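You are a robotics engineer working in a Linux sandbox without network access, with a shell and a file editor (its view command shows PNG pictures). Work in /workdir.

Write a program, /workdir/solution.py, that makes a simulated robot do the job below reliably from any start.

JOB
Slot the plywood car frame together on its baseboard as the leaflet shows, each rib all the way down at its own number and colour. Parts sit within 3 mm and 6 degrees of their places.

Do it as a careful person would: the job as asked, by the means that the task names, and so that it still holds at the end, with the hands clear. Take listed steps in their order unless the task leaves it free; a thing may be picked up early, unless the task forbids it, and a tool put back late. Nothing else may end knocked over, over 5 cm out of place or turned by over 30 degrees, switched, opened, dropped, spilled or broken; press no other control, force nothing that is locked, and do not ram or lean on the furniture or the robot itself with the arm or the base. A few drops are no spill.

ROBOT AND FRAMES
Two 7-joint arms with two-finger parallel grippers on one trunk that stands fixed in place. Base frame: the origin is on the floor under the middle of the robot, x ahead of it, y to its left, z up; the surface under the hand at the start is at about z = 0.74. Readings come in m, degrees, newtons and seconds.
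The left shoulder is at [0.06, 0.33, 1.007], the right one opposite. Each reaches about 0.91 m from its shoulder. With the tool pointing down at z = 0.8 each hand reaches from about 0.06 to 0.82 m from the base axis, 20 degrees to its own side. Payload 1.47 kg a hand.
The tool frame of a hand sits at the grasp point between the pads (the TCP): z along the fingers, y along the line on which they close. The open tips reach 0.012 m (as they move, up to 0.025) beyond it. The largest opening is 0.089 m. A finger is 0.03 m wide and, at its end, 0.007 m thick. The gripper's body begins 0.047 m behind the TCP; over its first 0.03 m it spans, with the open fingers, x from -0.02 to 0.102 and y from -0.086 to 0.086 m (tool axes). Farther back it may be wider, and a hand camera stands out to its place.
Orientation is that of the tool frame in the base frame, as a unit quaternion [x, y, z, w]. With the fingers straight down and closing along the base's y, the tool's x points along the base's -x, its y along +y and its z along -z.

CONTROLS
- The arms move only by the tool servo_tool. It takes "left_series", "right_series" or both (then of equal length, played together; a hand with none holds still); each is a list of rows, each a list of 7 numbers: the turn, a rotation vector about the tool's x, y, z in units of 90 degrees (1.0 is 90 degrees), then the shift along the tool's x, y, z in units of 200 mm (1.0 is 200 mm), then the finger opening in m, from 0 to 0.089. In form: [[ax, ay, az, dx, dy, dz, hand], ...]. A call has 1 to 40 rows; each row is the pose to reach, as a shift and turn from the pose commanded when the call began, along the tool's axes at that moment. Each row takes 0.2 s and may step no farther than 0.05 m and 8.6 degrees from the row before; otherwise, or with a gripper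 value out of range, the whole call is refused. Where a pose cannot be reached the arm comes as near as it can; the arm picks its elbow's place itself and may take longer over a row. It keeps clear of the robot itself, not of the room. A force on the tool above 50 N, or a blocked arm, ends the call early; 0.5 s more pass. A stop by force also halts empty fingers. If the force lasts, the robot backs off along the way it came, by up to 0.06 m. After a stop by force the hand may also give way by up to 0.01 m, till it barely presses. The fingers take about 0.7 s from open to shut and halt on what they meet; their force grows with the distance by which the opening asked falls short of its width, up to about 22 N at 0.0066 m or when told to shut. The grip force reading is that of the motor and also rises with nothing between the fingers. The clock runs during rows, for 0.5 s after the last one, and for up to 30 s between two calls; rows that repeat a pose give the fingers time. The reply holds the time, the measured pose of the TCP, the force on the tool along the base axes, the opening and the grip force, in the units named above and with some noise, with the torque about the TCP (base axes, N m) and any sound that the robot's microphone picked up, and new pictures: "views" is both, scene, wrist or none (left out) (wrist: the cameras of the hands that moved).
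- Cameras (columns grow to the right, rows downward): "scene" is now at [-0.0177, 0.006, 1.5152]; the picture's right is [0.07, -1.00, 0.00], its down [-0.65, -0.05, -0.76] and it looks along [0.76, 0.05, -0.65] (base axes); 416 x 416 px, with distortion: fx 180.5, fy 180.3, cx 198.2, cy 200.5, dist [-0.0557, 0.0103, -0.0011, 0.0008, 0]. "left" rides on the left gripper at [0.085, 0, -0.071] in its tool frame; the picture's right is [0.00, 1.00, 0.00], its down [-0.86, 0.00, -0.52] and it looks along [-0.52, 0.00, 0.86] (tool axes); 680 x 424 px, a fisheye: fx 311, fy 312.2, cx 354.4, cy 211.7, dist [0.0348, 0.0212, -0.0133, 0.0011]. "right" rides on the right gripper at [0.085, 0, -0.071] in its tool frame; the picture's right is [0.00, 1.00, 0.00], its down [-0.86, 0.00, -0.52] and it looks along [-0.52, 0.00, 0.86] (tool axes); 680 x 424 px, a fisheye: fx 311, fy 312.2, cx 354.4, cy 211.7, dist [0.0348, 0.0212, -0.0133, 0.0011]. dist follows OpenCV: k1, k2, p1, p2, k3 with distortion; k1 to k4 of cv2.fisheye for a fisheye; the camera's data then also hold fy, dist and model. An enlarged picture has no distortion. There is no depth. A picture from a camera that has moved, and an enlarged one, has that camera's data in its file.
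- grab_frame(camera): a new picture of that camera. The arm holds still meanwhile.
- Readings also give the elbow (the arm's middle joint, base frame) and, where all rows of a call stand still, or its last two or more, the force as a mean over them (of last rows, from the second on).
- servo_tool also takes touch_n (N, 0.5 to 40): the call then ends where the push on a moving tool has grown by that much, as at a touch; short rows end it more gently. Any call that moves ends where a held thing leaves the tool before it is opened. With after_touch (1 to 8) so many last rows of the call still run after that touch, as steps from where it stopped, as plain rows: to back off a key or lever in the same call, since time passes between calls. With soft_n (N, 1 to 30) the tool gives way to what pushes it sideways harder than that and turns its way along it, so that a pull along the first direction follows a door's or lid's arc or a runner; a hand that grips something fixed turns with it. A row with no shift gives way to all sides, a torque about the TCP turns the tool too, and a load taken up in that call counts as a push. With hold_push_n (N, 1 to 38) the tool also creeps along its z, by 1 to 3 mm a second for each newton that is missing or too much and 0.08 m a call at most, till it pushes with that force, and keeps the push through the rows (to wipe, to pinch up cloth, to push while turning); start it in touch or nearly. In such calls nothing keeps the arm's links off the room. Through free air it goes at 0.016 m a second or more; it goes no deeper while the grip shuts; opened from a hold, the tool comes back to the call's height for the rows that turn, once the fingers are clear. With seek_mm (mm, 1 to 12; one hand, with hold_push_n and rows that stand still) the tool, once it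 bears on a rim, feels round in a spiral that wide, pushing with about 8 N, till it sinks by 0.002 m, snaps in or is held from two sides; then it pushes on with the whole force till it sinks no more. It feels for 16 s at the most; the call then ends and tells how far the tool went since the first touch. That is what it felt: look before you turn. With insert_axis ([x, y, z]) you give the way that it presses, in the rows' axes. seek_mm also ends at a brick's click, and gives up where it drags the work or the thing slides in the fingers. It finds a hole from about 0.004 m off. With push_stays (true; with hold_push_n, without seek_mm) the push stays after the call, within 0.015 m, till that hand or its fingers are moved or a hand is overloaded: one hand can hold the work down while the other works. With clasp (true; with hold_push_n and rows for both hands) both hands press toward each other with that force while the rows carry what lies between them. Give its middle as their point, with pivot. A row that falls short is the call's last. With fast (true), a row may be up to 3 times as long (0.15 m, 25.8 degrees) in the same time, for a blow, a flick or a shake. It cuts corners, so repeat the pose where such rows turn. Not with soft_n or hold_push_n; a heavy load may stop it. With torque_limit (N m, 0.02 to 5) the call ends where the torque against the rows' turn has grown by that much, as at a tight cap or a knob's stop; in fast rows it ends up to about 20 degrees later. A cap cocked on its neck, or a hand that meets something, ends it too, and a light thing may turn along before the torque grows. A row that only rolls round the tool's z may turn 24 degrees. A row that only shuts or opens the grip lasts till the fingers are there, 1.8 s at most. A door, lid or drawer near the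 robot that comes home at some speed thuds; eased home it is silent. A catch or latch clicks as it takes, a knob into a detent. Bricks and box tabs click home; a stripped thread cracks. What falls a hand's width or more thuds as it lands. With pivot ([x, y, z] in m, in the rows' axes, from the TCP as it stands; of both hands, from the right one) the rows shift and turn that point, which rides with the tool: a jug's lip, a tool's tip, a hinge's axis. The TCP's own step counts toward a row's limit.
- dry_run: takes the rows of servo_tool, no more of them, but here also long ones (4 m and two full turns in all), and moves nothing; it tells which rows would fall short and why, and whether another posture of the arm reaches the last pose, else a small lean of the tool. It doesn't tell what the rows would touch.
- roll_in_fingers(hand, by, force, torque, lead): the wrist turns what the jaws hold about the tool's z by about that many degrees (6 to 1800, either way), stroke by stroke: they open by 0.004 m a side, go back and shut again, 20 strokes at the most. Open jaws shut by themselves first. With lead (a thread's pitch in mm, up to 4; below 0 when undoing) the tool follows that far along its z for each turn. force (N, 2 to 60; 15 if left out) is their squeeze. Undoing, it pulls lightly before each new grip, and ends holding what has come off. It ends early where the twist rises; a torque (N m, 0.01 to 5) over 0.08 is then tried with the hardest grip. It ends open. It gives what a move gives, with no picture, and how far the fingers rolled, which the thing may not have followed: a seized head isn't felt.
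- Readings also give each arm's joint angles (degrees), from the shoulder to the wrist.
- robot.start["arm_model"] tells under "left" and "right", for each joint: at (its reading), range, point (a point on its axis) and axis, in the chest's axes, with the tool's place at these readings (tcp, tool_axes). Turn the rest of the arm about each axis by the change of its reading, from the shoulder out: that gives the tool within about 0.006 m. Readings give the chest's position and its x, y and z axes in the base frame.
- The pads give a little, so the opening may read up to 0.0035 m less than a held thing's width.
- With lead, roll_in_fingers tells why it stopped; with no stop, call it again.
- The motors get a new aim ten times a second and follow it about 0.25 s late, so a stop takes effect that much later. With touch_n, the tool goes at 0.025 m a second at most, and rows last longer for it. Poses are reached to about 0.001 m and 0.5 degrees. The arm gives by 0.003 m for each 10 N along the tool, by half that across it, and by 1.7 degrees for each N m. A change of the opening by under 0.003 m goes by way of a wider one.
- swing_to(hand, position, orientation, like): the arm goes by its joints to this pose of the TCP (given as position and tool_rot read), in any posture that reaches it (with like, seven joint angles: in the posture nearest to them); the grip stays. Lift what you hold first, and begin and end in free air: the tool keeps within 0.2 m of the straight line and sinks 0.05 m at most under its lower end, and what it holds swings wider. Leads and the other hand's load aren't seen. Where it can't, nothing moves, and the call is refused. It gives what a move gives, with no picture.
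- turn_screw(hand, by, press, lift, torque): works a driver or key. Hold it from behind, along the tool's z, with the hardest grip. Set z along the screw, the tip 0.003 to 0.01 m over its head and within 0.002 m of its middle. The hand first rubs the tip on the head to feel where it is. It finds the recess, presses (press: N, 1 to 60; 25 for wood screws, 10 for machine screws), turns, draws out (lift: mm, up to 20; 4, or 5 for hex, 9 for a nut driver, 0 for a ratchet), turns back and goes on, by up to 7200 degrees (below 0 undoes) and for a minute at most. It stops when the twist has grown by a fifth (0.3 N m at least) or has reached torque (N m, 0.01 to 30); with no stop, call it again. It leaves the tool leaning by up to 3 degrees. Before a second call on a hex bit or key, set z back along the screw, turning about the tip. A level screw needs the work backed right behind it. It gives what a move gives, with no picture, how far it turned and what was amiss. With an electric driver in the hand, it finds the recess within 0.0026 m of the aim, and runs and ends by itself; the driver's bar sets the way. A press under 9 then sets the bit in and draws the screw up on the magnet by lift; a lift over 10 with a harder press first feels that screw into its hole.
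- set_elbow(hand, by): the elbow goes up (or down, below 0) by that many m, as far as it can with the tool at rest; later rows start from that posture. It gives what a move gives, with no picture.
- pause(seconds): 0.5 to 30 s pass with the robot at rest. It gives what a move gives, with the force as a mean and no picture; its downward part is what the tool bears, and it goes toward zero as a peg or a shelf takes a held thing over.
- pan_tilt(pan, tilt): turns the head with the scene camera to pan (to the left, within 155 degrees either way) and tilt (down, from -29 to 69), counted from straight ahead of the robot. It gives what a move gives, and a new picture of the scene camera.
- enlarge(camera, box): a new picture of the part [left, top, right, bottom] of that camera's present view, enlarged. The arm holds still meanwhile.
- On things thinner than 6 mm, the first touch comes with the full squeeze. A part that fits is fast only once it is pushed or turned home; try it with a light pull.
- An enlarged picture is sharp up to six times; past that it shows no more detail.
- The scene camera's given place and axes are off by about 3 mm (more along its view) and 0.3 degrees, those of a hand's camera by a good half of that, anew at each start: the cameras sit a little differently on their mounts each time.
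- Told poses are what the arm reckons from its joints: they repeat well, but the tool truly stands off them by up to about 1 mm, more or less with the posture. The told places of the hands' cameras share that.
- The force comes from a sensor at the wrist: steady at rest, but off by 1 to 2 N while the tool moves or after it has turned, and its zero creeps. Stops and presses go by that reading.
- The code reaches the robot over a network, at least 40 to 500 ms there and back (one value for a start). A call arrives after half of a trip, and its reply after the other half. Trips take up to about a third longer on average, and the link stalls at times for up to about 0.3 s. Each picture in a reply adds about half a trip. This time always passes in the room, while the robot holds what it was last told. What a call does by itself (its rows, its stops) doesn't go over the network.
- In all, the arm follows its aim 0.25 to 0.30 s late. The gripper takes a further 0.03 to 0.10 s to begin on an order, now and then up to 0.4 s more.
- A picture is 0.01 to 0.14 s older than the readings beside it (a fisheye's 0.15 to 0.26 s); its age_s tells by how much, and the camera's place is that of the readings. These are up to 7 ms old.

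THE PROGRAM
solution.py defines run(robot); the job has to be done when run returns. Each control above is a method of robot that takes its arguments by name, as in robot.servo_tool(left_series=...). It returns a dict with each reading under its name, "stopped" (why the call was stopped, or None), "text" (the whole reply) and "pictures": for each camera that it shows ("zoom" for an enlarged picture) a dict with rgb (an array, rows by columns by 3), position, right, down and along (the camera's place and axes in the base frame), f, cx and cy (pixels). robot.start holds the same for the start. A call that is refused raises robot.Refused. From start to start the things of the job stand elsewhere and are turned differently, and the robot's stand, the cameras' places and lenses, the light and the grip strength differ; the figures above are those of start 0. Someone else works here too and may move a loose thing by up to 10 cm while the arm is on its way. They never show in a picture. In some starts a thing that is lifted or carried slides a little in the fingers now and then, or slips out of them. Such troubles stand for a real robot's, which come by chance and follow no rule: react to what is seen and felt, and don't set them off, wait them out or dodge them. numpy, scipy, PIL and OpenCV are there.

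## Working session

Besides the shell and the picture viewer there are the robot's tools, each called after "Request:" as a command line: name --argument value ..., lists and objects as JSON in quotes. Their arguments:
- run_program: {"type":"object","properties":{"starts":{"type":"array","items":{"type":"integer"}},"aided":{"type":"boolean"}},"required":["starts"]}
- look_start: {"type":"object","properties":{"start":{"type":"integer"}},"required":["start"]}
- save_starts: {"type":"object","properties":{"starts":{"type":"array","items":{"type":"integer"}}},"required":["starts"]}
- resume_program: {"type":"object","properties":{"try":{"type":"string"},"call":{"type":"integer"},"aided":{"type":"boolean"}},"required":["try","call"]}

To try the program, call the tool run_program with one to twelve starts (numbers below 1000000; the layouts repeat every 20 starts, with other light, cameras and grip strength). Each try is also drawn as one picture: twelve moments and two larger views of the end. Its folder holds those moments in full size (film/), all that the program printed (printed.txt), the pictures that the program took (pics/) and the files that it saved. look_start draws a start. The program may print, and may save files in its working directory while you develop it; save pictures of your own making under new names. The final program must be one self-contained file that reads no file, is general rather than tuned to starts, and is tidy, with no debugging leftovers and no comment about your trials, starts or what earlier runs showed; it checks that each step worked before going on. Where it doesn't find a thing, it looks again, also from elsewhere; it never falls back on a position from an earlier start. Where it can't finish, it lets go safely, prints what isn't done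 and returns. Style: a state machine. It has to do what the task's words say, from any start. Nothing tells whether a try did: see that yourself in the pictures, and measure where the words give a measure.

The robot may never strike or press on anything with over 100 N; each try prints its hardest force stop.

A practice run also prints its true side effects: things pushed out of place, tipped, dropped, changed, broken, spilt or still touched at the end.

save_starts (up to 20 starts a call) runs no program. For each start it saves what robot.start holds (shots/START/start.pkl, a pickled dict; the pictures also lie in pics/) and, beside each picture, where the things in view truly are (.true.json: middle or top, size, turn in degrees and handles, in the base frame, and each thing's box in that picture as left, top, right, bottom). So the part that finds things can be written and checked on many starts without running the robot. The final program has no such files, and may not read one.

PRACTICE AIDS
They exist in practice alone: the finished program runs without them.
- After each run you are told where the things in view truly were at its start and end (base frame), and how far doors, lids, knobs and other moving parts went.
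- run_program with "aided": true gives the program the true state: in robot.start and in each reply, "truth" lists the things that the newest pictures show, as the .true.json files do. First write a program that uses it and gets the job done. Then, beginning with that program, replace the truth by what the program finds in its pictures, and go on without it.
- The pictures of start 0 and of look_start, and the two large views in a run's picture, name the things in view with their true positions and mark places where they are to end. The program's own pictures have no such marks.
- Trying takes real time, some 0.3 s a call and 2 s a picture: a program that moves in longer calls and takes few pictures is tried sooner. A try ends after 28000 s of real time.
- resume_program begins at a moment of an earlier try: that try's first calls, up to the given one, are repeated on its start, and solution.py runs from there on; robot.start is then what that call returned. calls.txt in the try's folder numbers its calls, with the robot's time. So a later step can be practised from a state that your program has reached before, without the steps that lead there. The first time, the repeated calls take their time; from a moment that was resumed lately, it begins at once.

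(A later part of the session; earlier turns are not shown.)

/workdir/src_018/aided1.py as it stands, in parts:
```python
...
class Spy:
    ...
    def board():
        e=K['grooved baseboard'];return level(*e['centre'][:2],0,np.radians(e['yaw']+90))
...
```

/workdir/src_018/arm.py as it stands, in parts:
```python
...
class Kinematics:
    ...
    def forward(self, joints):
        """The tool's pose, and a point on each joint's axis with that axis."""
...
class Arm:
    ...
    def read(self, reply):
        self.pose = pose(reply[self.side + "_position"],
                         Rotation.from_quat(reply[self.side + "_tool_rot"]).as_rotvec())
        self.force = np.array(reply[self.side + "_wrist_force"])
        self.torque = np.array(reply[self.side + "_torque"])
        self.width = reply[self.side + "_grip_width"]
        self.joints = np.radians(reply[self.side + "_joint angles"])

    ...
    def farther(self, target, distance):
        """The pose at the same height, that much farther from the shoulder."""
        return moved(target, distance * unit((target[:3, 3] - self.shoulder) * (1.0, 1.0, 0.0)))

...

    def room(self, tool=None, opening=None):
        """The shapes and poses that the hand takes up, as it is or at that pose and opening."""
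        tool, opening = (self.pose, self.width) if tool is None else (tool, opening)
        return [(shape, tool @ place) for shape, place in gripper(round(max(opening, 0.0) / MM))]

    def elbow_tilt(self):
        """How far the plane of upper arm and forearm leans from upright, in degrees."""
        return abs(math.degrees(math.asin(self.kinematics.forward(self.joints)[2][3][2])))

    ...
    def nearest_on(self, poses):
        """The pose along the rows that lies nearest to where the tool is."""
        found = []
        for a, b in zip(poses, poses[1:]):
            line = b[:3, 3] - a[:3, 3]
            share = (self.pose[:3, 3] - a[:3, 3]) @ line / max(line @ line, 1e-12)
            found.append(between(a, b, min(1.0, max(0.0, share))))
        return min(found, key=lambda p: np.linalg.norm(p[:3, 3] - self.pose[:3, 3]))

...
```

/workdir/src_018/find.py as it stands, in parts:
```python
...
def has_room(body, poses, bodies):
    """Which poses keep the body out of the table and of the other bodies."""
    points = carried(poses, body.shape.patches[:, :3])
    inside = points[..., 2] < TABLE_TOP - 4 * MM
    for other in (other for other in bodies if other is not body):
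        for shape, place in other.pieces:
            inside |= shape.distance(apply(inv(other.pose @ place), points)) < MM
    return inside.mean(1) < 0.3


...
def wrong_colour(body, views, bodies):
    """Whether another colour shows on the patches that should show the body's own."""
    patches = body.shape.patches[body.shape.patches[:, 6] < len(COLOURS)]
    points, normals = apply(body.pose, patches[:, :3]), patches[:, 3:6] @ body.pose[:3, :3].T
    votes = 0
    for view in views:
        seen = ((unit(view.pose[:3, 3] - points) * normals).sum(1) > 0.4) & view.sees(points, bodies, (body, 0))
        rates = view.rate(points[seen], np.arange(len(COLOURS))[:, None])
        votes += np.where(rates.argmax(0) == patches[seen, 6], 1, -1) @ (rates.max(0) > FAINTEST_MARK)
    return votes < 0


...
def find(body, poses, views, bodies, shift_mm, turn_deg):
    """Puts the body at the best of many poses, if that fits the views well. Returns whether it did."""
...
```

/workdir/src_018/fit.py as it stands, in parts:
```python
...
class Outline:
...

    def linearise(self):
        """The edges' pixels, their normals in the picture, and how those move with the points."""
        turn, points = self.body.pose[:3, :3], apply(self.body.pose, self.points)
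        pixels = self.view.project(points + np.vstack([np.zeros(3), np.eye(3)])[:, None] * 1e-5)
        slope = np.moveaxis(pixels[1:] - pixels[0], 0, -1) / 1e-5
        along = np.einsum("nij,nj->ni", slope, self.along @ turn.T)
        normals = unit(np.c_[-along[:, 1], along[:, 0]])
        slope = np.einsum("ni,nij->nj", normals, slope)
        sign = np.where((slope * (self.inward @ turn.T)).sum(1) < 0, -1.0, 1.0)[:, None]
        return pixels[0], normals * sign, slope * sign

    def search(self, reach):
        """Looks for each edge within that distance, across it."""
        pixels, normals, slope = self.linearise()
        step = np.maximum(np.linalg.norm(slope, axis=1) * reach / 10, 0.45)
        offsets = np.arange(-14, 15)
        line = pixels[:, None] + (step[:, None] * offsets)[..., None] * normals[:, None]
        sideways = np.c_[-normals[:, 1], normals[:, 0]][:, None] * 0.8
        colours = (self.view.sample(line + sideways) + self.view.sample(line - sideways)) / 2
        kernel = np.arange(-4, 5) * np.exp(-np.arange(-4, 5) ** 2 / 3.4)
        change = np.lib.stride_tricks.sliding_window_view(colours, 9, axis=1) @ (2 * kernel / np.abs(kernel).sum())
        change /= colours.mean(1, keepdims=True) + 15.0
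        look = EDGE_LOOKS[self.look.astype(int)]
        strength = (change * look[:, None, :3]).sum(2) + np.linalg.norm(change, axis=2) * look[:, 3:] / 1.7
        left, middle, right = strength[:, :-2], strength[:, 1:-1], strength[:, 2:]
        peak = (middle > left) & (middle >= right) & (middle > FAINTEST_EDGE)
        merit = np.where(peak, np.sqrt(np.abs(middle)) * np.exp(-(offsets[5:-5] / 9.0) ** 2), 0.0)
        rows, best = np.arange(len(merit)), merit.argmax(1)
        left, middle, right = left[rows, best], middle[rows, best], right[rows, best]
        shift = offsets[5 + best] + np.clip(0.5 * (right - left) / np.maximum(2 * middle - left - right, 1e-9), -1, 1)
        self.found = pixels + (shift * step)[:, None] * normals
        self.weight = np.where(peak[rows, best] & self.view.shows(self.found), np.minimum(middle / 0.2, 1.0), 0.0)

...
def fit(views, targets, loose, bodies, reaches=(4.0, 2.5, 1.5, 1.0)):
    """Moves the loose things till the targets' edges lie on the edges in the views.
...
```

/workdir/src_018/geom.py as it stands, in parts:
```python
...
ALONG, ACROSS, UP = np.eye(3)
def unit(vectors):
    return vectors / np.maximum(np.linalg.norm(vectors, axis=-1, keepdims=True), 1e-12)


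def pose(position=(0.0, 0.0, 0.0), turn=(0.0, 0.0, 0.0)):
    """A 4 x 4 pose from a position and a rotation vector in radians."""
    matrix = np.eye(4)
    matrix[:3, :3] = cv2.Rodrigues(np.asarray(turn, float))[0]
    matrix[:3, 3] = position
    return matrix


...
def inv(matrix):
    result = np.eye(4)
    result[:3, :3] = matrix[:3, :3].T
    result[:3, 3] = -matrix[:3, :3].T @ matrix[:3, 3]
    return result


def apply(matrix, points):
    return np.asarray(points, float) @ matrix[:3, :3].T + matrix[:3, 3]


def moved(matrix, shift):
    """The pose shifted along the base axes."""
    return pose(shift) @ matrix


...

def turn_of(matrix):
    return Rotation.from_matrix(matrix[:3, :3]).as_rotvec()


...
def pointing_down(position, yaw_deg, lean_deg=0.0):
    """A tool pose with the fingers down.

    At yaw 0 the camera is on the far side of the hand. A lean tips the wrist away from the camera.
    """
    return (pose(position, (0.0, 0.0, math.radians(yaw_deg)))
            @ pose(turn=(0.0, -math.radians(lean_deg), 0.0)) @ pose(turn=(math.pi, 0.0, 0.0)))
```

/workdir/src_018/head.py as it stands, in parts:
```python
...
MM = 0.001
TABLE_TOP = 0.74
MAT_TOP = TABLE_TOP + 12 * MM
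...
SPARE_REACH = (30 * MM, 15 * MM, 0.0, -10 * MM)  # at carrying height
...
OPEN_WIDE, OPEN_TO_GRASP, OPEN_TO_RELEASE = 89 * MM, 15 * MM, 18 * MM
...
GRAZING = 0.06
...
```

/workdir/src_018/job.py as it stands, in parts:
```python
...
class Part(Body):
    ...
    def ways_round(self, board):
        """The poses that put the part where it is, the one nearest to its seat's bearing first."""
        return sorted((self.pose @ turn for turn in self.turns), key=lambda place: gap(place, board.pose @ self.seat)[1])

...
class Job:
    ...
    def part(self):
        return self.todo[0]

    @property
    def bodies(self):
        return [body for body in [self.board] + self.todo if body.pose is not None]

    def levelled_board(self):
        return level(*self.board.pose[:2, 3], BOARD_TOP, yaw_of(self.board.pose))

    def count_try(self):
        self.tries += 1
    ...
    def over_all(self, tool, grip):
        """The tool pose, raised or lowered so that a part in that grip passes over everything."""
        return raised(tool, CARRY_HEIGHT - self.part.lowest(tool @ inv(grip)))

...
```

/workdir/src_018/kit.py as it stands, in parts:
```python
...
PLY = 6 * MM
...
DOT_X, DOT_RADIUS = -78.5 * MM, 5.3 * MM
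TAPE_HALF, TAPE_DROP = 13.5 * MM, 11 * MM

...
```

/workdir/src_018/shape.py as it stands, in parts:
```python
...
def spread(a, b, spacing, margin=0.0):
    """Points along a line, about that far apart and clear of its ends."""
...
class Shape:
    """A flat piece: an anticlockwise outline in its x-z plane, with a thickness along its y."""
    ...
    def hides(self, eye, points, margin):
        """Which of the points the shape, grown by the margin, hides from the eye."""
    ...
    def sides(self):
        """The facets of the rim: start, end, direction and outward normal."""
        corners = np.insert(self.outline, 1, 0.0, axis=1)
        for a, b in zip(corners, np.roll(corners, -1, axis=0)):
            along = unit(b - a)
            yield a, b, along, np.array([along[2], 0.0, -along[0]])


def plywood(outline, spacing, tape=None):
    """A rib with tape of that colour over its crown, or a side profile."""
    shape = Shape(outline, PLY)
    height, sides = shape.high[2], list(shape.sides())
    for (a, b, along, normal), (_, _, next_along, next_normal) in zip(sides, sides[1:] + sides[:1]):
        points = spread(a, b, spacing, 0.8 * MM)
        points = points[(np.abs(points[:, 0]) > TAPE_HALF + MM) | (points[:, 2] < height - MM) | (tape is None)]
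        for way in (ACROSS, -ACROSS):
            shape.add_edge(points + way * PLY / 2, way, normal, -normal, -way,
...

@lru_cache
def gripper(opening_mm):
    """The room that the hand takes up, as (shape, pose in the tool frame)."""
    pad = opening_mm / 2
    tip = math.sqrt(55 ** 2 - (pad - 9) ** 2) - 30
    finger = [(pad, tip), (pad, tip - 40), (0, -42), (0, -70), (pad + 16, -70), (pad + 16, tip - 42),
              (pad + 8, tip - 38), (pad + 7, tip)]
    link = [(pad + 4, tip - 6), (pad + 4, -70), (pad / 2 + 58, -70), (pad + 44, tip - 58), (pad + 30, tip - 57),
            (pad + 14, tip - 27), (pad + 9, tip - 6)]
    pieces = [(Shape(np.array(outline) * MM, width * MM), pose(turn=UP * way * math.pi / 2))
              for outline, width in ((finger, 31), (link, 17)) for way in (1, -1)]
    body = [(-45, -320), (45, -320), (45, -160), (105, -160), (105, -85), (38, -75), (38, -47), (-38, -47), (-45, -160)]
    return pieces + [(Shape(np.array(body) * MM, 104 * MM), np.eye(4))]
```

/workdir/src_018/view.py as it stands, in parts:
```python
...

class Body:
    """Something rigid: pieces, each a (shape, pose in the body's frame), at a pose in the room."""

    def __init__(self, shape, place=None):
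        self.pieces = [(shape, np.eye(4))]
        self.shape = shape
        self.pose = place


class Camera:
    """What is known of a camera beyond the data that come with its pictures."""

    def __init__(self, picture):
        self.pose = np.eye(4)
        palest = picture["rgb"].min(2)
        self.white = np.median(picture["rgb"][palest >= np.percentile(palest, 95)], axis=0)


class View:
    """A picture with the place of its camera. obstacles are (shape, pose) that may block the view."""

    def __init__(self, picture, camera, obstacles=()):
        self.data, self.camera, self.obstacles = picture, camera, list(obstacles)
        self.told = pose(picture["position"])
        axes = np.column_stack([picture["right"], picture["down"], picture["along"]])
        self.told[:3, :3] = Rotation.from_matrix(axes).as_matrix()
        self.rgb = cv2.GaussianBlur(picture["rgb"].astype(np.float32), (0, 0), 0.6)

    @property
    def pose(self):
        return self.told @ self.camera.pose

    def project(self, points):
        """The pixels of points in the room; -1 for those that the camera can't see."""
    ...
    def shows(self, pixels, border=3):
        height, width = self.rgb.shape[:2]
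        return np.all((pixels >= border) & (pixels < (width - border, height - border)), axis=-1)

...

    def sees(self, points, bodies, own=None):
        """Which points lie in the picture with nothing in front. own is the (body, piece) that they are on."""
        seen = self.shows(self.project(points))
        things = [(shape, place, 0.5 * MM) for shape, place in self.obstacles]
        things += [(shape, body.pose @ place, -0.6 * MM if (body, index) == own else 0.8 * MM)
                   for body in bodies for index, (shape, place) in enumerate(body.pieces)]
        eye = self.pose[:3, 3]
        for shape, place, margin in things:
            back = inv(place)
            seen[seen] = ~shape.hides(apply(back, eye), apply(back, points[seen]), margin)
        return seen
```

View /workdir/v/a.png

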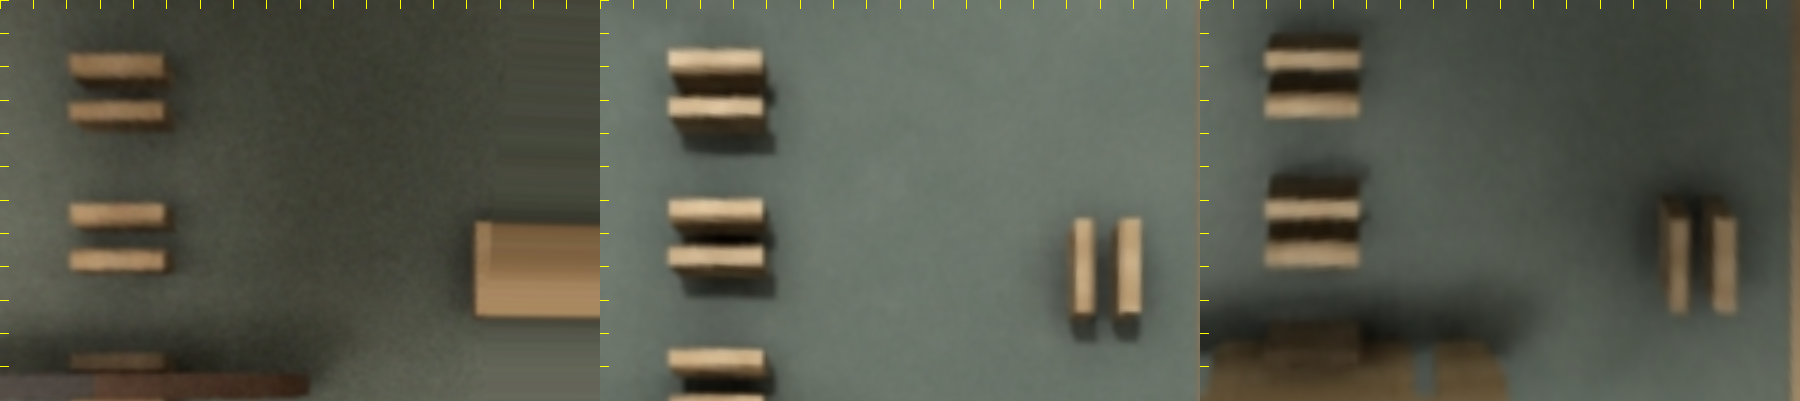

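```bash
cd /workdir; python - <<'E'
def sub(f,a,b,n=1):
    s=open(f).read();assert s.count(a)>=1,(f,a);open(f,'w').write(s.replace(a,b) if n==0 else s.replace(a,b,n))
def cut(f,a,b,new):
    s=open(f).read();i=s.index(a);k=s.index(b,i) if b else len(s);open(f,'w').write(s[:i]+new+s[k:])
V='src/view.py'
cut(V,'class Body:','class Camera:','')
cut(V,'    def sees(',None,'''    def sees(self, points, bodies, own=None):
        """Which points lie in the picture with nothing in front. own is the body that they are on."""
        seen = self.shows(self.project(points))
        for body in self.obstacles + bodies:
            back = inv(body.pose)
            seen[seen] = ~body.shape.hides(apply(back, self.pose[:3, 3]), apply(back, points[seen]),
                                           -0.6 * MM if body is own else 0.8 * MM)
        return seen
''')
sub(V,'obstacles are (shape, pose) that may block the view','obstacles are bodies that may block the view')
F='src/fit.py'
cut(F,'        found = []\n','    def linearise','''        points, along, first, second, into_first, into_second, looks = np.split(body.shape.edges, 7, axis=1)
        sight = unit(apply(inv(body.pose), view.pose[:3, 3]) - points)
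        facing = np.c_[(sight * first).sum(1), (sight * second).sum(1)]
        shown = facing > 0.0
        shown[:, 0] &= (facing[:, 0] > GRAZING) | ~shown[:, 1]
        shown[:, 1] &= (facing[:, 1] > GRAZING) | ~shown[:, 0]
        look = looks[np.arange(len(looks)), shown @ (1, 2) - 1].astype(int)
        keep = (facing.max(1) > GRAZING) & (look >= 0) & (np.abs((sight * along).sum(1)) < 0.95)
        keep[keep] = view.sees(apply(body.pose, points[keep]), bodies, body)
        self.points, self.along, self.look = points[keep], along[keep], look[keep]
        self.inward = np.where(shown[:, :1], into_first, into_second)[keep]
        self.found = self.weight = None

''')
sub(F,'EDGE_LOOKS[self.look.astype(int)]','EDGE_LOOKS[self.look]')
D='src/find.py'
sub(D,'''        for shape, place in other.pieces:
            inside |= shape.distance(apply(inv(other.pose @ place), points)) < MM
''','''        inside |= other.distance(points) < MM
''')
sub(D,'bodies, (body, 0))','bodies, body)')
S='src/shape.py'
sub(S,'''def plywood(''','''class Body:
    """A shape at a pose in the room."""

    def __init__(self, shape, place=None):
        self.shape, self.pose = shape, place

    @property
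    def skin(self):
        return apply(self.pose, self.shape.skin)

    def distance(self, points):
        return self.shape.distance(apply(inv(self.pose), points))


def apart(bodies, others, margin):
    """Whether each of the bodies keeps that far from each of the others."""
    for group, points in ((bodies, [other.skin for other in others]), (others, [body.skin for body in bodies])):
        points = np.vstack(points)
        for body in group:
            local = apply(inv(body.pose), points)
            near = np.all((local > body.shape.low - margin) & (local < body.shape.high + margin), axis=1)
            if np.any(body.shape.distance(local[near]) < margin):
                return False
    return True


@lru_cache
def block(length_mm, thickness_mm, low_mm, high_mm):
    half = length_mm / 2
    return Shape(np.array([(-half, low_mm), (half, low_mm), (half, high_mm), (-half, high_mm)]) * MM, thickness_mm * MM)


def plywood(''')
cut(S,'@lru_cache\ndef gripper',None,'''@lru_cache
def gripper(opening_mm):
    """The room that the hand takes up, as (shape, pose in the tool frame)."""
    pad, tip = opening_mm / 2, fingertip(opening_mm * MM) / MM
    finger = [(pad, tip), (pad, tip - 40), (0, -42), (0, -70), (pad + 16, -70), (pad + 16, tip - 42),
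              (pad + 8, tip - 38), (pad + 7, tip)]
    link = [(pad + 4, tip - 6), (pad + 4, -70), (pad / 2 + 58, -70), (pad + 44, tip - 58), (pad + 30, tip - 57),
            (pad + 14, tip - 27), (pad + 9, tip - 6)]
    pieces = [(Shape(np.array(outline) * MM, width * MM), pose(turn=UP * way * math.pi / 2))
              for outline, width in ((finger, 31), (link, 17)) for way in (1, -1)]
    body = [(-45, -250), (45, -250), (45, -160), (105, -160), (105, -85), (38, -75), (38, -47), (-38, -47), (-45, -160)]
    return pieces + [(Shape(np.array(body) * MM, 104 * MM), np.eye(4))]


def fingertip(opening):
    """How far the fingertips reach beyond the tool's point. The fingers swing on links."""
    return math.sqrt((55 * MM) ** 2 - (opening / 2 - 9 * MM) ** 2) - 30 * MM


def hand_at(tool, opening):
    return [Body(shape, tool @ place) for shape, place in gripper(round(max(opening, 0.0) / MM))]


def limb(a, b):
    """The room that a link of the arm takes up between two points."""
    turn = Rotation.align_vectors([b - a], [UP])[0].as_rotvec()
    return Body(block(125, 125, -55, round(np.linalg.norm(b - a) / MM) + 55), pose(a, turn))
''')
A='src/arm.py'
cut(A,'    def room(','    def elbow_tilt','''    def bodies(self):
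        """The room that the hand and the arm take up."""
        points = self.kinematics.forward(self.joints)[1][[1, 3, 4, 6]]
        points[3] -= 40 * MM * self.pose[:3, 2]
        return hand_at(self.pose, self.width) + [limb(a, b) for a, b in zip(points, points[1:])]

''')
sub('src/geom.py','''def turn_of(''','''def placed(matrix, position):
    return moved(matrix, position - matrix[:3, 3])


def backed_off(tool, distance):
    """The tool pose, drawn back as steeply as it can be without moving across its pads."""
    closing = tool[:3, 1]
    return moved(tool, distance * unit(UP - closing * closing[2] - 0.02 * tool[:3, 2]))


def turn_of(''')
sub('src/kit.py','TAPE_HALF,','''HOLDER_MM = (28, 20, 0, 12)  # the blocks between which a part stands: length, thickness, foot and top
PROFILE_HOLDERS = (-110 * MM, 110 * MM)
TAPE_HALF,''')
E
cat > src/grips.py <<'E'
# ---------------------------------------------------------------- choosing a grip

class Grip:
    """A way to hold a part: the tool's pose in the part's frame, and the part's width between the pads."""

    def __init__(self, tool, width=PLY):
        self.tool, self.width = tool, width
        self.opening = min(8 * MM + 1.16 * width, OPEN_WIDE)


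def face_grips(shape, offset, yaw_deg, lean_deg, up=UP):
    """Grips on the faces, at that offset from the middle of the side that is up; the deepest first."""
    frame = pose(turn=ACROSS * math.atan2(up[0], up[2]))
    frame[:3, 3] = shape.middle
    skin = apply(inv(frame), shape.skin)
    top = skin[np.abs(skin[:, 0] - offset) < 8 * MM, 2]
    return [Grip(frame @ pointing_down((offset, 0.0, top.max() + rise * MM), yaw_deg, lean_deg))
            for rise in range(-5, 17) if len(top)]


def pinches(shape):
    """The places where the pads can clamp a shape by its rim, the surest first: (middle, way across, width)."""
    facets = [(spread(a, b, MM), normal) for a, b, _, normal in shape.sides()]
    points = np.vstack([points for points, _ in facets])
    normals = np.vstack([np.tile(normal, (len(points), 1)) for points, normal in facets])
    found = []
    for angle, shift in product(np.radians(np.arange(-90, 90, 5)), np.arange(-0.12, 0.12, 4 * MM)):
        way, side = pose(turn=ACROSS * angle)[:3, :3].T[[2, 0]]
        under = np.abs((points - shape.middle) @ side - shift) < 16 * MM
        heights = (points[under] - shape.middle) @ way
        if not under.any() or np.ptp(heights) > OPEN_WIDE - 8 * MM:
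            continue
        high, low = heights > heights.max() - 0.4 * MM, heights < heights.min() + 0.4 * MM
        lines = unit(points[under][high, None] - points[under][low])
        square = np.minimum((lines * normals[under][high, None]).sum(2), -(lines * normals[under][low]).sum(2))
        slant = math.degrees(math.acos(min(square.max(), 1.0)))
        if slant < STEEPEST_PINCH:
            middle = shape.middle + side * shift + way * (heights.max() + heights.min()) / 2
            found.append((slant + 200 * abs(shift) + 500 * np.ptp(heights), middle, way, np.ptp(heights)))
    return [pinch[1:] for pinch in sorted(found, key=lambda pinch: pinch[0])]


def rim_grips(shape, up):
    """Grips across the rim of a shape that lies on a face. Each is a list, the deepest first."""
    down = -ACROSS * np.sign(up[1])
    for (middle, way, width), sense in product(pinches(shape), (1, -1)):
        tool = pose(middle)
        tool[:3, :3] = np.column_stack([np.cross(sense * way, down), sense * way, down])
        yield [Grip(tool @ pose(UP * (PLY / 2 + beyond * MM - fingertip(width))), width) for beyond in range(8, -2, -1)]


class Planner:
    """Finds out how a part can get from where it is to its seat."""

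    def __init__(self, part, board, obstacles, mid_air):
        self.part, self.board, self.obstacles, self.mid_air = part, board, obstacles, mid_air
        self.seat = board.pose @ part.seat
        self.floor = max(TABLE_TOP, min(MAT_TOP, part.lowest(part.pose))) - 0.6 * MM

    def direct(self, arms):
        """(arm, pose of the part, grip) for one hand that takes the part by its crown and seats it, or None."""
        for place, arm in product(self.part.ways_round(self.board), arms):
            for grip in self.crown_grips(arm, [place, self.seat]):
                return arm, place, grip
        return None

    def relayed(self, arms):
        """(arm, grip, relay) for one hand that takes the part as it lies and passes it on, or None.

        The relay is the part's pose in mid-air, the other arm's grip, and the turn from the one frame to the other.
        """
        takes = {arm: list(islice(self.crown_grips(arm, [self.seat]), 25)) for arm in arms}
        for grips, (giver, taker) in product(self.any_grips(), (arms, arms[::-1])):
            given = self.deepest(grips, [self.part.pose])
            if given is None or not self.reaches(giver, self.part.pose, given, 0.0):
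                continue
            for taken, turn in product(takes[taker], self.part.turns):
                tool = turn @ taken.tool
                if apart(hand_at(given.tool, given.opening), hand_at(tool, OPEN_TO_TAKE_OVER), 6 * MM):
                    meeting = self.meeting(giver, given.tool, taker, tool)
                    if meeting is not None:
                        return giver, given, Relay(meeting, taker, taken, turn)
        return None

    def crown_grips(self, arm, places):
        """The grips on the crown that the arm can use at all the places; the most central and upright first."""
        yaw = 0 if self.seat[:3, 0] @ (self.seat[:3, 3] - arm.shoulder) > 0 else 180
        choices = product(np.array([0, 12, -12, 24, -24, 32, -32]) * MM, range(-30, 51, 5), SPARE_REACH)
        grips = {}
        for offset, lean, spare in sorted(choices, key=lambda c: abs(c[1]) + (2 * abs(c[0]) - 0.8 * c[2]) / MM):
            if (offset, lean) not in grips:
                grips[offset, lean] = self.deepest(face_grips(self.part.shape, offset, yaw, lean), places)
            grip = grips[offset, lean]
            if grip is not None and all(self.reaches(arm, place, grip, spare) for place in places):
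                grips[offset, lean] = None
                yield grip

    def any_grips(self):
        """All ways to take the part from above, as it stands or lies."""
        shape, up = self.part.shape, self.part.pose[2, :3]
        if abs(up[1]) < 0.85:
            for offset, lean, yaw in product((0, 20, -20, 40, -40, 55, -55), (0, 20, -20, 40, -40), (0, 180)):
                yield face_grips(shape, offset * MM, yaw, lean, up)
        if abs(up[1]) > 0.5:
            yield from rim_grips(shape, up)

    def deepest(self, grips, places):
        """The first of the grips that has room at all the places, if the last one has."""
        usable = (grip for grip in grips[-1:] + grips if all(self.has_room(place, grip) for place in places))
        if grips and all(self.has_room(place, grips[-1]) for place in places):
            return next(grip for grip in grips if all(self.has_room(place, grip) for place in places))
        return None

    def has_room(self, place, grip):
        tool = place @ grip.tool
        hand = hand_at(tool, grip.opening + (2 * MM if place is self.seat else 0.0))
        lowest = min(body.skin[:, 2].min() for body in hand + hand_at(tool, grip.width))
        return (tool[2, 2] < -0.45 and lowest > self.floor
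                and apart(hand, self.obstacles + [Body(self.part.shape, place)], 2 * MM))

    def reaches(self, arm, place, grip, spare):
        tool = place @ grip.tool
        return arm.reaches(tool, arm.farther(self.part.over_all(tool, grip), spare))

    def meeting(self, giver, given, taker, taken):
        """A pose of the part in mid-air that both tools reach, each from its own side, or None."""
        across = unit(taken[:3, 2] - given[:3, 2]) * giver.outward
        up = -taken[:3, 2] - given[:3, 2] + 0.01 * given[:3, 0]
        along = unit(np.cross(across, up))
        square = np.eye(4)
        square[:3, :3] = along, across, np.cross(along, across)
        square = square @ pose(-(given[:3, 3] + taken[:3, 3]) / 2)
        for yaw, pitch in product(np.radians([0, 25, -25, 50, -50]), np.radians([0, -25, 25])):
            place = pose(self.mid_air, UP * yaw) @ pose(turn=ACROSS * pitch) @ square
            if all(arm.reaches(place @ tool, backed_off(place @ tool, 0.1))
                   for arm, tool in ((giver, given), (taker, taken))):
                return place
        return None
E
```

```text
(no output)
```

```bash
cd /workdir && ls && ls src src_018 && wc -l src/*.py && cat mk.py && cat src/head.py src/geom.py src/shape.py src/kit.py
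```

```text
devio.py
devlib.py
devlib2.py
dv.py
kin.py
lean.py
mk.py
mk_aided.py
mock0.py
mock1.py
mock2.py
pics
reach.py
rect.py
rp.py
rs.py
runs
sheet.py
shots
solution.py
src
src_018
start0
sv.py
t0.py
t1.py
t10.py
t11.py
t12.py
t13.py
t14.py
t15.py
t16.py
t17.py
t18.py
t2.py
t3.py
t4.py
t5.py
t6.py
t7.py
t8.py
t9.py
tab.py
v
src:
aided0.py
aided1.py
arm.py
find.py
fit.py
geom.py
grips.py
head.py
head0.py
job.py
kit.py
shape.py
spy.py
view.py

src_018:
aided0.py
aided1.py
arm.py
find.py
fit.py
geom.py
head.py
head0.py
job.py
kit.py
shape.py
spy.py
view.py
   93 src/aided0.py
  125 src/aided1.py
  171 src/arm.py
  128 src/find.py
  116 src/fit.py
   81 src/geom.py
  138 src/grips.py
   49 src/head.py
    8 src/head0.py
  432 src/job.py
   50 src/kit.py
  188 src/shape.py
   63 src/spy.py
   87 src/view.py
 1729 total
import sys
names=['head','geom','arm','kit','shape','view','fit','find','job']
s='\n\n'.join(open(f'src/{n}.py').read() for n in names)
if 'final' in sys.argv: s=s.replace("    fit.outlines = outlines\n","")
else:
    for n in ['spy']+sys.argv[1:]: s+='\n\n'+open(f'src/{n}.py').read()
open('solution.py','w').write(s)
compile(s,'solution.py','exec');print(s.count('\n'),'lines')
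"""Slots the plywood car frame together: both side profiles, then the ribs from front to rear.

The program knows the kit (outlines, colours, seats) and finds the baseboard and every part in its
pictures. A state machine takes one part at a time: locate, grasp, lift, carry, align, insert,
release, verify. A part that is not where it was expected is searched for and taken again.

Lengths are in metres unless a name says otherwise. A part's frame has its origin in the middle of
its foot, x along it, y through its thickness and z up.
"""
import copy
import math
from functools import cached_property, lru_cache
from itertools import product

import cv2
import numpy as np
from scipy.spatial.transform import Rotation

MM = 0.001
TABLE_TOP = 0.74
MAT_TOP = TABLE_TOP + 12 * MM
BOARD_TOP = MAT_TOP + 20 * MM
WORK_AREA = ((0.25, 0.9), (-0.65, 0.7))

CARRY_HEIGHT = BOARD_TOP + 0.11  # of a carried part's foot
LOOK_HEIGHT = BOARD_TOP + 0.145  # of the tool, with the fingertips over everything
SWING_HEIGHT = BOARD_TOP + 0.2
LIFT_SLACK = 40 * MM  # so much of a lift may slant, where the arm does not reach straight up
SPARE_REACH = (30 * MM, 15 * MM, 0.0, -10 * MM)  # at carrying height
HOVER = 14 * MM  # of a held part over the mouth of its slots
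FREE_STRIDE, CARRY_STRIDE, LIFT_STRIDE, FEEL_STRIDE, PUSH_STRIDE = 45 * MM, 35 * MM, 12 * MM, 5 * MM, 2.5 * MM
OPEN_WIDE, OPEN_TO_GRASP, OPEN_TO_RELEASE = 89 * MM, 15 * MM, 18 * MM
LEAST_ELBOW_BEND = math.radians(30)
LIGHT_TOUCH = 4.0  # newtons
PUSHES = (6.0, 9.0, 12.0, 12.0)  # newtons, for one try after another at seating a part
MOST_TRIES = 10  # for each part

GRAZING = 0.06
FAINTEST_EDGE = 0.04
FAINTEST_MARK = 0.35
GOOD_FIT = 0.45


class Trouble(Exception):
    """A step did not work; the state machine may try again."""


class Stuck(Exception):
    """The job cannot be finished."""
# ---------------------------------------------------------------- poses

ALONG, ACROSS, UP = np.eye(3)


def unit(vectors):
    return vectors / np.maximum(np.linalg.norm(vectors, axis=-1, keepdims=True), 1e-12)


def pose(position=(0.0, 0.0, 0.0), turn=(0.0, 0.0, 0.0)):
    """A 4 x 4 pose from a position and a rotation vector in radians."""
    matrix = np.eye(4)
    matrix[:3, :3] = cv2.Rodrigues(np.asarray(turn, float))[0]
    matrix[:3, 3] = position
    return matrix


def level(x, y, z, yaw=0.0):
    return pose((x, y, z), (0.0, 0.0, yaw))


def inv(matrix):
    result = np.eye(4)
    result[:3, :3] = matrix[:3, :3].T
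    result[:3, 3] = -matrix[:3, :3].T @ matrix[:3, 3]
    return result


def apply(matrix, points):
    return np.asarray(points, float) @ matrix[:3, :3].T + matrix[:3, 3]


def moved(matrix, shift):
    """The pose shifted along the base axes."""
    return pose(shift) @ matrix


def raised(matrix, height):
    return moved(matrix, (0.0, 0.0, height))


def at_height(matrix, z):
    return raised(matrix, z - matrix[2, 3])


def placed(matrix, position):
    return moved(matrix, position - matrix[:3, 3])


def backed_off(tool, distance):
    """The tool pose, drawn back as steeply as it can be without moving across its pads."""
    closing = tool[:3, 1]
    return moved(tool, distance * unit(UP - closing * closing[2] - 0.02 * tool[:3, 2]))


def turn_of(matrix):
    return Rotation.from_matrix(matrix[:3, :3]).as_rotvec()


def yaw_of(matrix):
    return math.atan2(matrix[1, 0], matrix[0, 0])


def gap(a, b):
    """Distance (m) and angle (degrees) between two poses."""
    return np.linalg.norm(a[:3, 3] - b[:3, 3]), math.degrees(np.linalg.norm(turn_of(inv(a) @ b)))


def between(a, b, share):
    result = a @ pose(turn=turn_of(inv(a) @ b) * share)
    result[:3, 3] = a[:3, 3] + share * (b[:3, 3] - a[:3, 3])
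    return result


def pointing_down(position, yaw_deg, lean_deg=0.0):
    """A tool pose with the fingers down.

    At yaw 0 the camera is on the far side of the hand. A lean tips the wrist away from the camera.
    """
    return (pose(position, (0.0, 0.0, math.radians(yaw_deg)))
            @ pose(turn=(0.0, -math.radians(lean_deg), 0.0)) @ pose(turn=(math.pi, 0.0, 0.0)))
# ---------------------------------------------------------------- shapes

# What an edge looks like: how much the step in red, green and blue toward its first face counts,
# and how much any step in brightness counts.
WOOD_OUTLINE, RIM_OUTLINE, WOOD_TO_RIM, WHITE_OUTLINE, MARK_OUTLINE = range(5)
EDGE_LOOKS = np.array([(1.2, 0.0, -1.2, 0.4), (0.9, -0.3, -0.9, 0.6), (0.5, 0.5, 0.0, 0.0),
                       (0.0, 0.3, 0.7, 0.0), (0.0, 0.0, 0.0, 1.0)])


def spread(a, b, spacing, margin=0.0):
    """Points along a line, about that far apart and clear of its ends."""
    a, b = np.asarray(a, float), np.asarray(b, float)
    length = np.linalg.norm(b - a)
    count = max(1, round((length - 2 * margin) / spacing))
    shares = (margin + (np.arange(count) + 0.5) / count * (length - 2 * margin)) / length
    return a + shares[:, None] * (b - a)


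class Shape:
    """A flat piece: an anticlockwise outline in its x-z plane, with a thickness along its y."""

    def __init__(self, outline, thickness):
        self.outline = np.asarray(outline, float)
        low, high = self.outline.min(0), self.outline.max(0)
        self.low = np.array([low[0], -thickness / 2, low[1]])
        self.high = np.array([high[0], thickness / 2, high[1]])
        self.middle = (self.low + self.high) / 2
        self.corner = low - 20 * MM
        cells = np.zeros(np.ceil((high - low) / MM + 41).astype(int)[::-1] * 2, np.uint8)
        cv2.fillPoly(cells, [np.round((self.outline - self.corner) / MM * 32).astype(np.int32)], 1, shift=4)
        self.signed = (cv2.distanceTransform(1 - cells, cv2.DIST_L2, 5)
                       - cv2.distanceTransform(cells, cv2.DIST_L2, 5) * (cells > 0) + 0.75 * cells) * MM / 2
        self.edges = np.zeros((0, 21))
        self.patches = np.zeros((0, 8))
        self.marks = []
        rim = np.vstack([spread(a, b, 4 * MM) for a, b, _, _ in self.sides()])
        self.skin = np.vstack([rim + ACROSS * thickness / 2, rim - ACROSS * thickness / 2])

    def distance(self, points):
        """How far points in the shape's frame lie outside it; below 0 inside."""
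        cell = np.round((points[..., ::2] - self.corner) / MM * 2)
        inside = np.clip(cell, 0, np.array(self.signed.shape[::-1]) - 1)
        flat = (self.signed[inside[..., 1].astype(int), inside[..., 0].astype(int)]
                + np.abs(cell - inside).max(-1) * MM / 2)
        return np.maximum(flat, np.abs(points[..., 1]) - self.high[1])

    def hides(self, eye, points, margin):
        """Which of the points the shape, grown by the margin, hides from the eye."""
        rays = points - eye
        rays = np.where(np.abs(rays) < 1e-9, 1e-9, rays)
        a, b = (self.low - margin - eye) / rays, (self.high + margin - eye) / rays
        enter, leave = np.maximum(np.minimum(a, b).max(1), 0.0), np.minimum(np.maximum(a, b).min(1), 1.0)
        hidden = enter < leave
        shares = enter[hidden, None] + (leave - enter)[hidden, None] * np.linspace(0.03, 0.97, 9)
        hidden[hidden] = (self.distance(eye + shares[..., None] * rays[hidden, None]) < margin).any(1)
        return hidden

    def add_edge(self, points, first, second, into_first, into_second, looks):
        """An edge between two faces, given by their normals and the ways from the edge into them.

        looks is its appearance where the first face shows, where the second does, and where both do.
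        """
        columns = [np.broadcast_to(column, points.shape)
                   for column in (points, np.cross(first, into_first), first, second, into_first, into_second, looks)]
        self.edges = np.vstack([self.edges, np.hstack(columns)])

    def add_patches(self, points, normal, surface, weight):
        """Points that show that surface, and how much each counts in recognising the shape."""
        points = np.reshape(points, (-1, 3))
        rest = np.tile([*normal, list(SURFACES).index(surface), weight], (len(points), 1))
        self.patches = np.vstack([self.patches, np.hstack([points, rest])])

    def sides(self):
        """The facets of the rim: start, end, direction and outward normal."""
        corners = np.insert(self.outline, 1, 0.0, axis=1)
        for a, b in zip(corners, np.roll(corners, -1, axis=0)):
            along = unit(b - a)
            yield a, b, along, np.array([along[2], 0.0, -along[0]])


class Body:
    """A shape at a pose in the room."""

    def __init__(self, shape, place=None):
        self.shape, self.pose = shape, place

    @property
    def skin(self):
        return apply(self.pose, self.shape.skin)

    def distance(self, points):
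        return self.shape.distance(apply(inv(self.pose), points))


def apart(bodies, others, margin):
    """Whether each of the bodies keeps that far from each of the others."""
    for group, points in ((bodies, [other.skin for other in others]), (others, [body.skin for body in bodies])):
        points = np.vstack(points)
        for body in group:
            local = apply(inv(body.pose), points)
            near = np.all((local > body.shape.low - margin) & (local < body.shape.high + margin), axis=1)
            if np.any(body.shape.distance(local[near]) < margin):
                return False
    return True


@lru_cache
def block(length_mm, thickness_mm, low_mm, high_mm):
    half = length_mm / 2
    return Shape(np.array([(-half, low_mm), (half, low_mm), (half, high_mm), (-half, high_mm)]) * MM, thickness_mm * MM)


def plywood(outline, spacing, tape=None):
    """A rib with tape of that colour over its crown, or a side profile."""
    shape = Shape(outline, PLY)
    height, sides = shape.high[2], list(shape.sides())
    for (a, b, along, normal), (_, _, next_along, next_normal) in zip(sides, sides[1:] + sides[:1]):
        points = spread(a, b, spacing, 0.8 * MM)
        points = points[(np.abs(points[:, 0]) > TAPE_HALF + MM) | (points[:, 2] < height - MM) | (tape is None)]
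        for way in (ACROSS, -ACROSS):
            shape.add_edge(points + way * PLY / 2, way, normal, -normal, -way,
                           (WOOD_OUTLINE, RIM_OUTLINE, WOOD_TO_RIM))
        if next_along @ normal < 0:
            shape.add_edge(spread(b - ACROSS * PLY / 2, b + ACROSS * PLY / 2, 1.5 * MM, 0.8 * MM), normal,
                           next_normal, -along, next_along, (RIM_OUTLINE, RIM_OUTLINE, -1))
        if len(points) > 1 and shape.distance(points + normal * 9 * MM).min() > 5 * MM:
            shape.add_patches(points[1::3] if len(points) > 3 else points.mean(0), normal, "rim", 1.0)
            if tape is None and normal[2] > 0.8:
                shape.marks.append(("rim", points.mean(0)))
    grid = np.stack(np.meshgrid(np.linspace(shape.low[0] + 6 * MM, shape.high[0] - 6 * MM, 6 if tape else 9), 0.0,
                                np.linspace(14 * MM, height - 16 * MM, 3)), -1).reshape(-1, 3)
    for way in (ACROSS, -ACROSS):
        shape.add_patches(grid[shape.distance(grid) < -2.5 * MM] + way * PLY / 2, way, "wood", 0.5)
    if tape:
        ends = np.array([(-1.0, 0.0, 0.0), (1.0, 0.0, 0.0)])
        strip = spread(*(ends * TAPE_HALF + UP * height), 9 * MM)
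        shape.add_patches(strip, UP, tape, 2.0)
        shape.marks.append((tape, UP * height))
        for way in (ACROSS, -ACROSS):
            shape.add_patches(strip + way * PLY / 2 - UP * TAPE_DROP / 2, way, tape, 2.0)
    return shape


def baseboard():
    half_width, half_length, height = 88 * MM, 190 * MM, 20 * MM
    shape = Shape([(-half_width, -height), (half_width, -height), (half_width, 0), (-half_width, 0)], 2 * half_length)
    corners = np.array([(-1, -1, 0), (1, -1, 0), (1, 1, 0), (-1, 1, 0)]) * (half_width, half_length, 0.0)
    for a, b in zip(corners, np.roll(corners, -1, axis=0)):
        outward = np.cross(unit(b - a), UP)
        shape.add_edge(spread(a, b, 5 * MM, 3 * MM), UP, outward, -outward, -UP, (WHITE_OUTLINE, -1, WHITE_OUTLINE))
        shape.add_patches(spread(a, b, 40 * MM) - outward * 4 * MM, UP, "white", 0.5)
    angles = np.linspace(0, 2 * math.pi, 10, endpoint=False)
    ring = np.c_[np.cos(angles), np.sin(angles), np.zeros(10)]
    for colour, station in zip(COLOURS, STATIONS):
        dot = np.array([DOT_X, station, 0.0])
        shape.add_edge(dot + ring * DOT_RADIUS, UP, UP, ring, -ring, (-1, -1, WHITE_OUTLINE))
        shape.add_patches(dot, UP, colour, 2.0)
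        shape.marks.append((colour, dot))
    return shape


@lru_cache
def gripper(opening_mm):
    """The room that the hand takes up, as (shape, pose in the tool frame)."""
    pad, tip = opening_mm / 2, fingertip(opening_mm * MM) / MM
    finger = [(pad, tip), (pad, tip - 40), (0, -42), (0, -70), (pad + 16, -70), (pad + 16, tip - 42),
              (pad + 8, tip - 38), (pad + 7, tip)]
    link = [(pad + 4, tip - 6), (pad + 4, -70), (pad / 2 + 58, -70), (pad + 44, tip - 58), (pad + 30, tip - 57),
            (pad + 14, tip - 27), (pad + 9, tip - 6)]
    pieces = [(Shape(np.array(outline) * MM, width * MM), pose(turn=UP * way * math.pi / 2))
              for outline, width in ((finger, 31), (link, 17)) for way in (1, -1)]
    body = [(-45, -250), (45, -250), (45, -160), (105, -160), (105, -85), (38, -75), (38, -47), (-38, -47), (-45, -160)]
    return pieces + [(Shape(np.array(body) * MM, 104 * MM), np.eye(4))]


def fingertip(opening):
    """How far the fingertips reach beyond the tool's point. The fingers swing on links."""
    return math.sqrt((55 * MM) ** 2 - (opening / 2 - 9 * MM) ** 2) - 30 * MM


def hand_at(tool, opening):
    return [Body(shape, tool @ place) for shape, place in gripper(round(max(opening, 0.0) / MM))]


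def limb(a, b):
    """The room that a link of the arm takes up between two points."""
    turn = Rotation.align_vectors([b - a], [UP])[0].as_rotvec()
    return Body(block(125, 125, -55, round(np.linalg.norm(b - a) / MM) + 55), pose(a, turn))
# ---------------------------------------------------------------- the kit

COLOURS = ("red", "orange", "yellow", "green", "teal", "blue", "purple", "black")
PLY = 6 * MM
GROOVE_X, GROOVE_DEPTH = 34 * MM, 8 * MM
STATIONS = np.arange(-140, 141, 40) * MM
DOT_X, DOT_RADIUS = -78.5 * MM, 5.3 * MM
HOLDER_MM = (28, 20, 0, 12)  # the blocks between which a part stands: length, thickness, foot and top
PROFILE_HOLDERS = (-110 * MM, 110 * MM)
TAPE_HALF, TAPE_DROP = 13.5 * MM, 11 * MM

# The upper half-outline of each rib in mm, from its side to its crown.
RIB_SHOULDERS = {
    "red": [(54, 29), (51, 37), (44, 42.4), (34, 45.3), (17, 47)],
    "orange": [(62, 39), (59, 47), (52, 52.2), (34, 55.3), (17, 57)],
    "yellow": [(65, 44), (62, 52), (55, 57.4), (34, 63.2), (17, 65)],
    "green": [(66, 44), (63, 52), (54, 59.2), (45, 82), (39, 86.5), (17, 89)],
    "teal": [(67, 44), (64, 52), (55, 59.2), (45, 89), (39, 93.5), (17, 96)],
    "blue": [(68, 44), (65, 52), (56, 59.2), (45, 83), (39, 87.5), (17, 90)],
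    "purple": [(66, 44), (63, 52), (54, 59.2), (45, 68), (39, 72.7), (17, 75)],
    "black": [(58, 44), (55, 52), (48, 57.4), (34, 62.3), (17, 64)],
}
# The top line of a side profile in mm, from its front to its rear, before the slots are cut.
PROFILE_TOP = [(165, 34), (159, 44), (145.25, 50.5), (134.75, 54.7), (105.25, 62), (94.75, 65), (65.25, 70.5),
               (54.75, 74.5), (25.25, 91), (14.75, 95.5), (-14.75, 100.5), (-25.25, 101), (-54.75, 97),
               (-65.25, 94), (-94.75, 82.5), (-105.25, 79.5), (-134.75, 71), (-145.25, 68), (-159, 63.3), (-165, 53)]

# How each surface looks beside the white of the baseboard, in natural logarithms: red over green,
# blue over green, and the least and the most brightness.
SURFACES = {
    "red": (0.92, -0.03, -1.4, 0.2), "orange": (0.55, -0.84, -1.1, 0.3), "yellow": (0.13, -1.3, -0.9, 0.4),
    "green": (-0.66, -0.57, -1.5, 0.2), "teal": (-0.98, 0.03, -1.2, 0.2), "blue": (-0.38, 0.63, -1.3, 0.2),
    "purple": (0.5, 0.82, -1.3, 0.2), "black": (0.0, 0.03, -1.2, -0.55), "white": (0.0, 0.0, -0.55, 0.5),
    "rim": (0.19, -0.12, -1.6, -0.45), "wood": (0.15, -0.31, -1.7, 0.1), "mat": (-0.115, -0.02, -1.6, 0.0),
}


def rib_outline(colour):
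    shoulder = RIB_SHOULDERS[colour]
    side = shoulder[0][0]
    half = [(28.75, 0), (30.75, 3.5), (30.75, 20), (37.25, 20), (37.25, 3.5), (39.25, 0),
            (side - 5, 0), (side, 12)] + shoulder
    return np.array(half + [(-x, z) for x, z in reversed(half)]) * MM


def profile_outline():
    points = [(-165, 1.5), (-163.5, 0), (163.5, 0), (165, 1.5)] + PROFILE_TOP[:2]
    for (x0, z0), (x1, z1) in zip(PROFILE_TOP[2:-2:2], PROFILE_TOP[3:-2:2]):
        points += [(x0, z0), (x0 - 2, z0 - 3), (x0 - 2, 28), (x1 + 2, 28), (x1 + 2, z1 - 3), (x1, z1)]
    return np.array(points + PROFILE_TOP[-2:]) * MM
```

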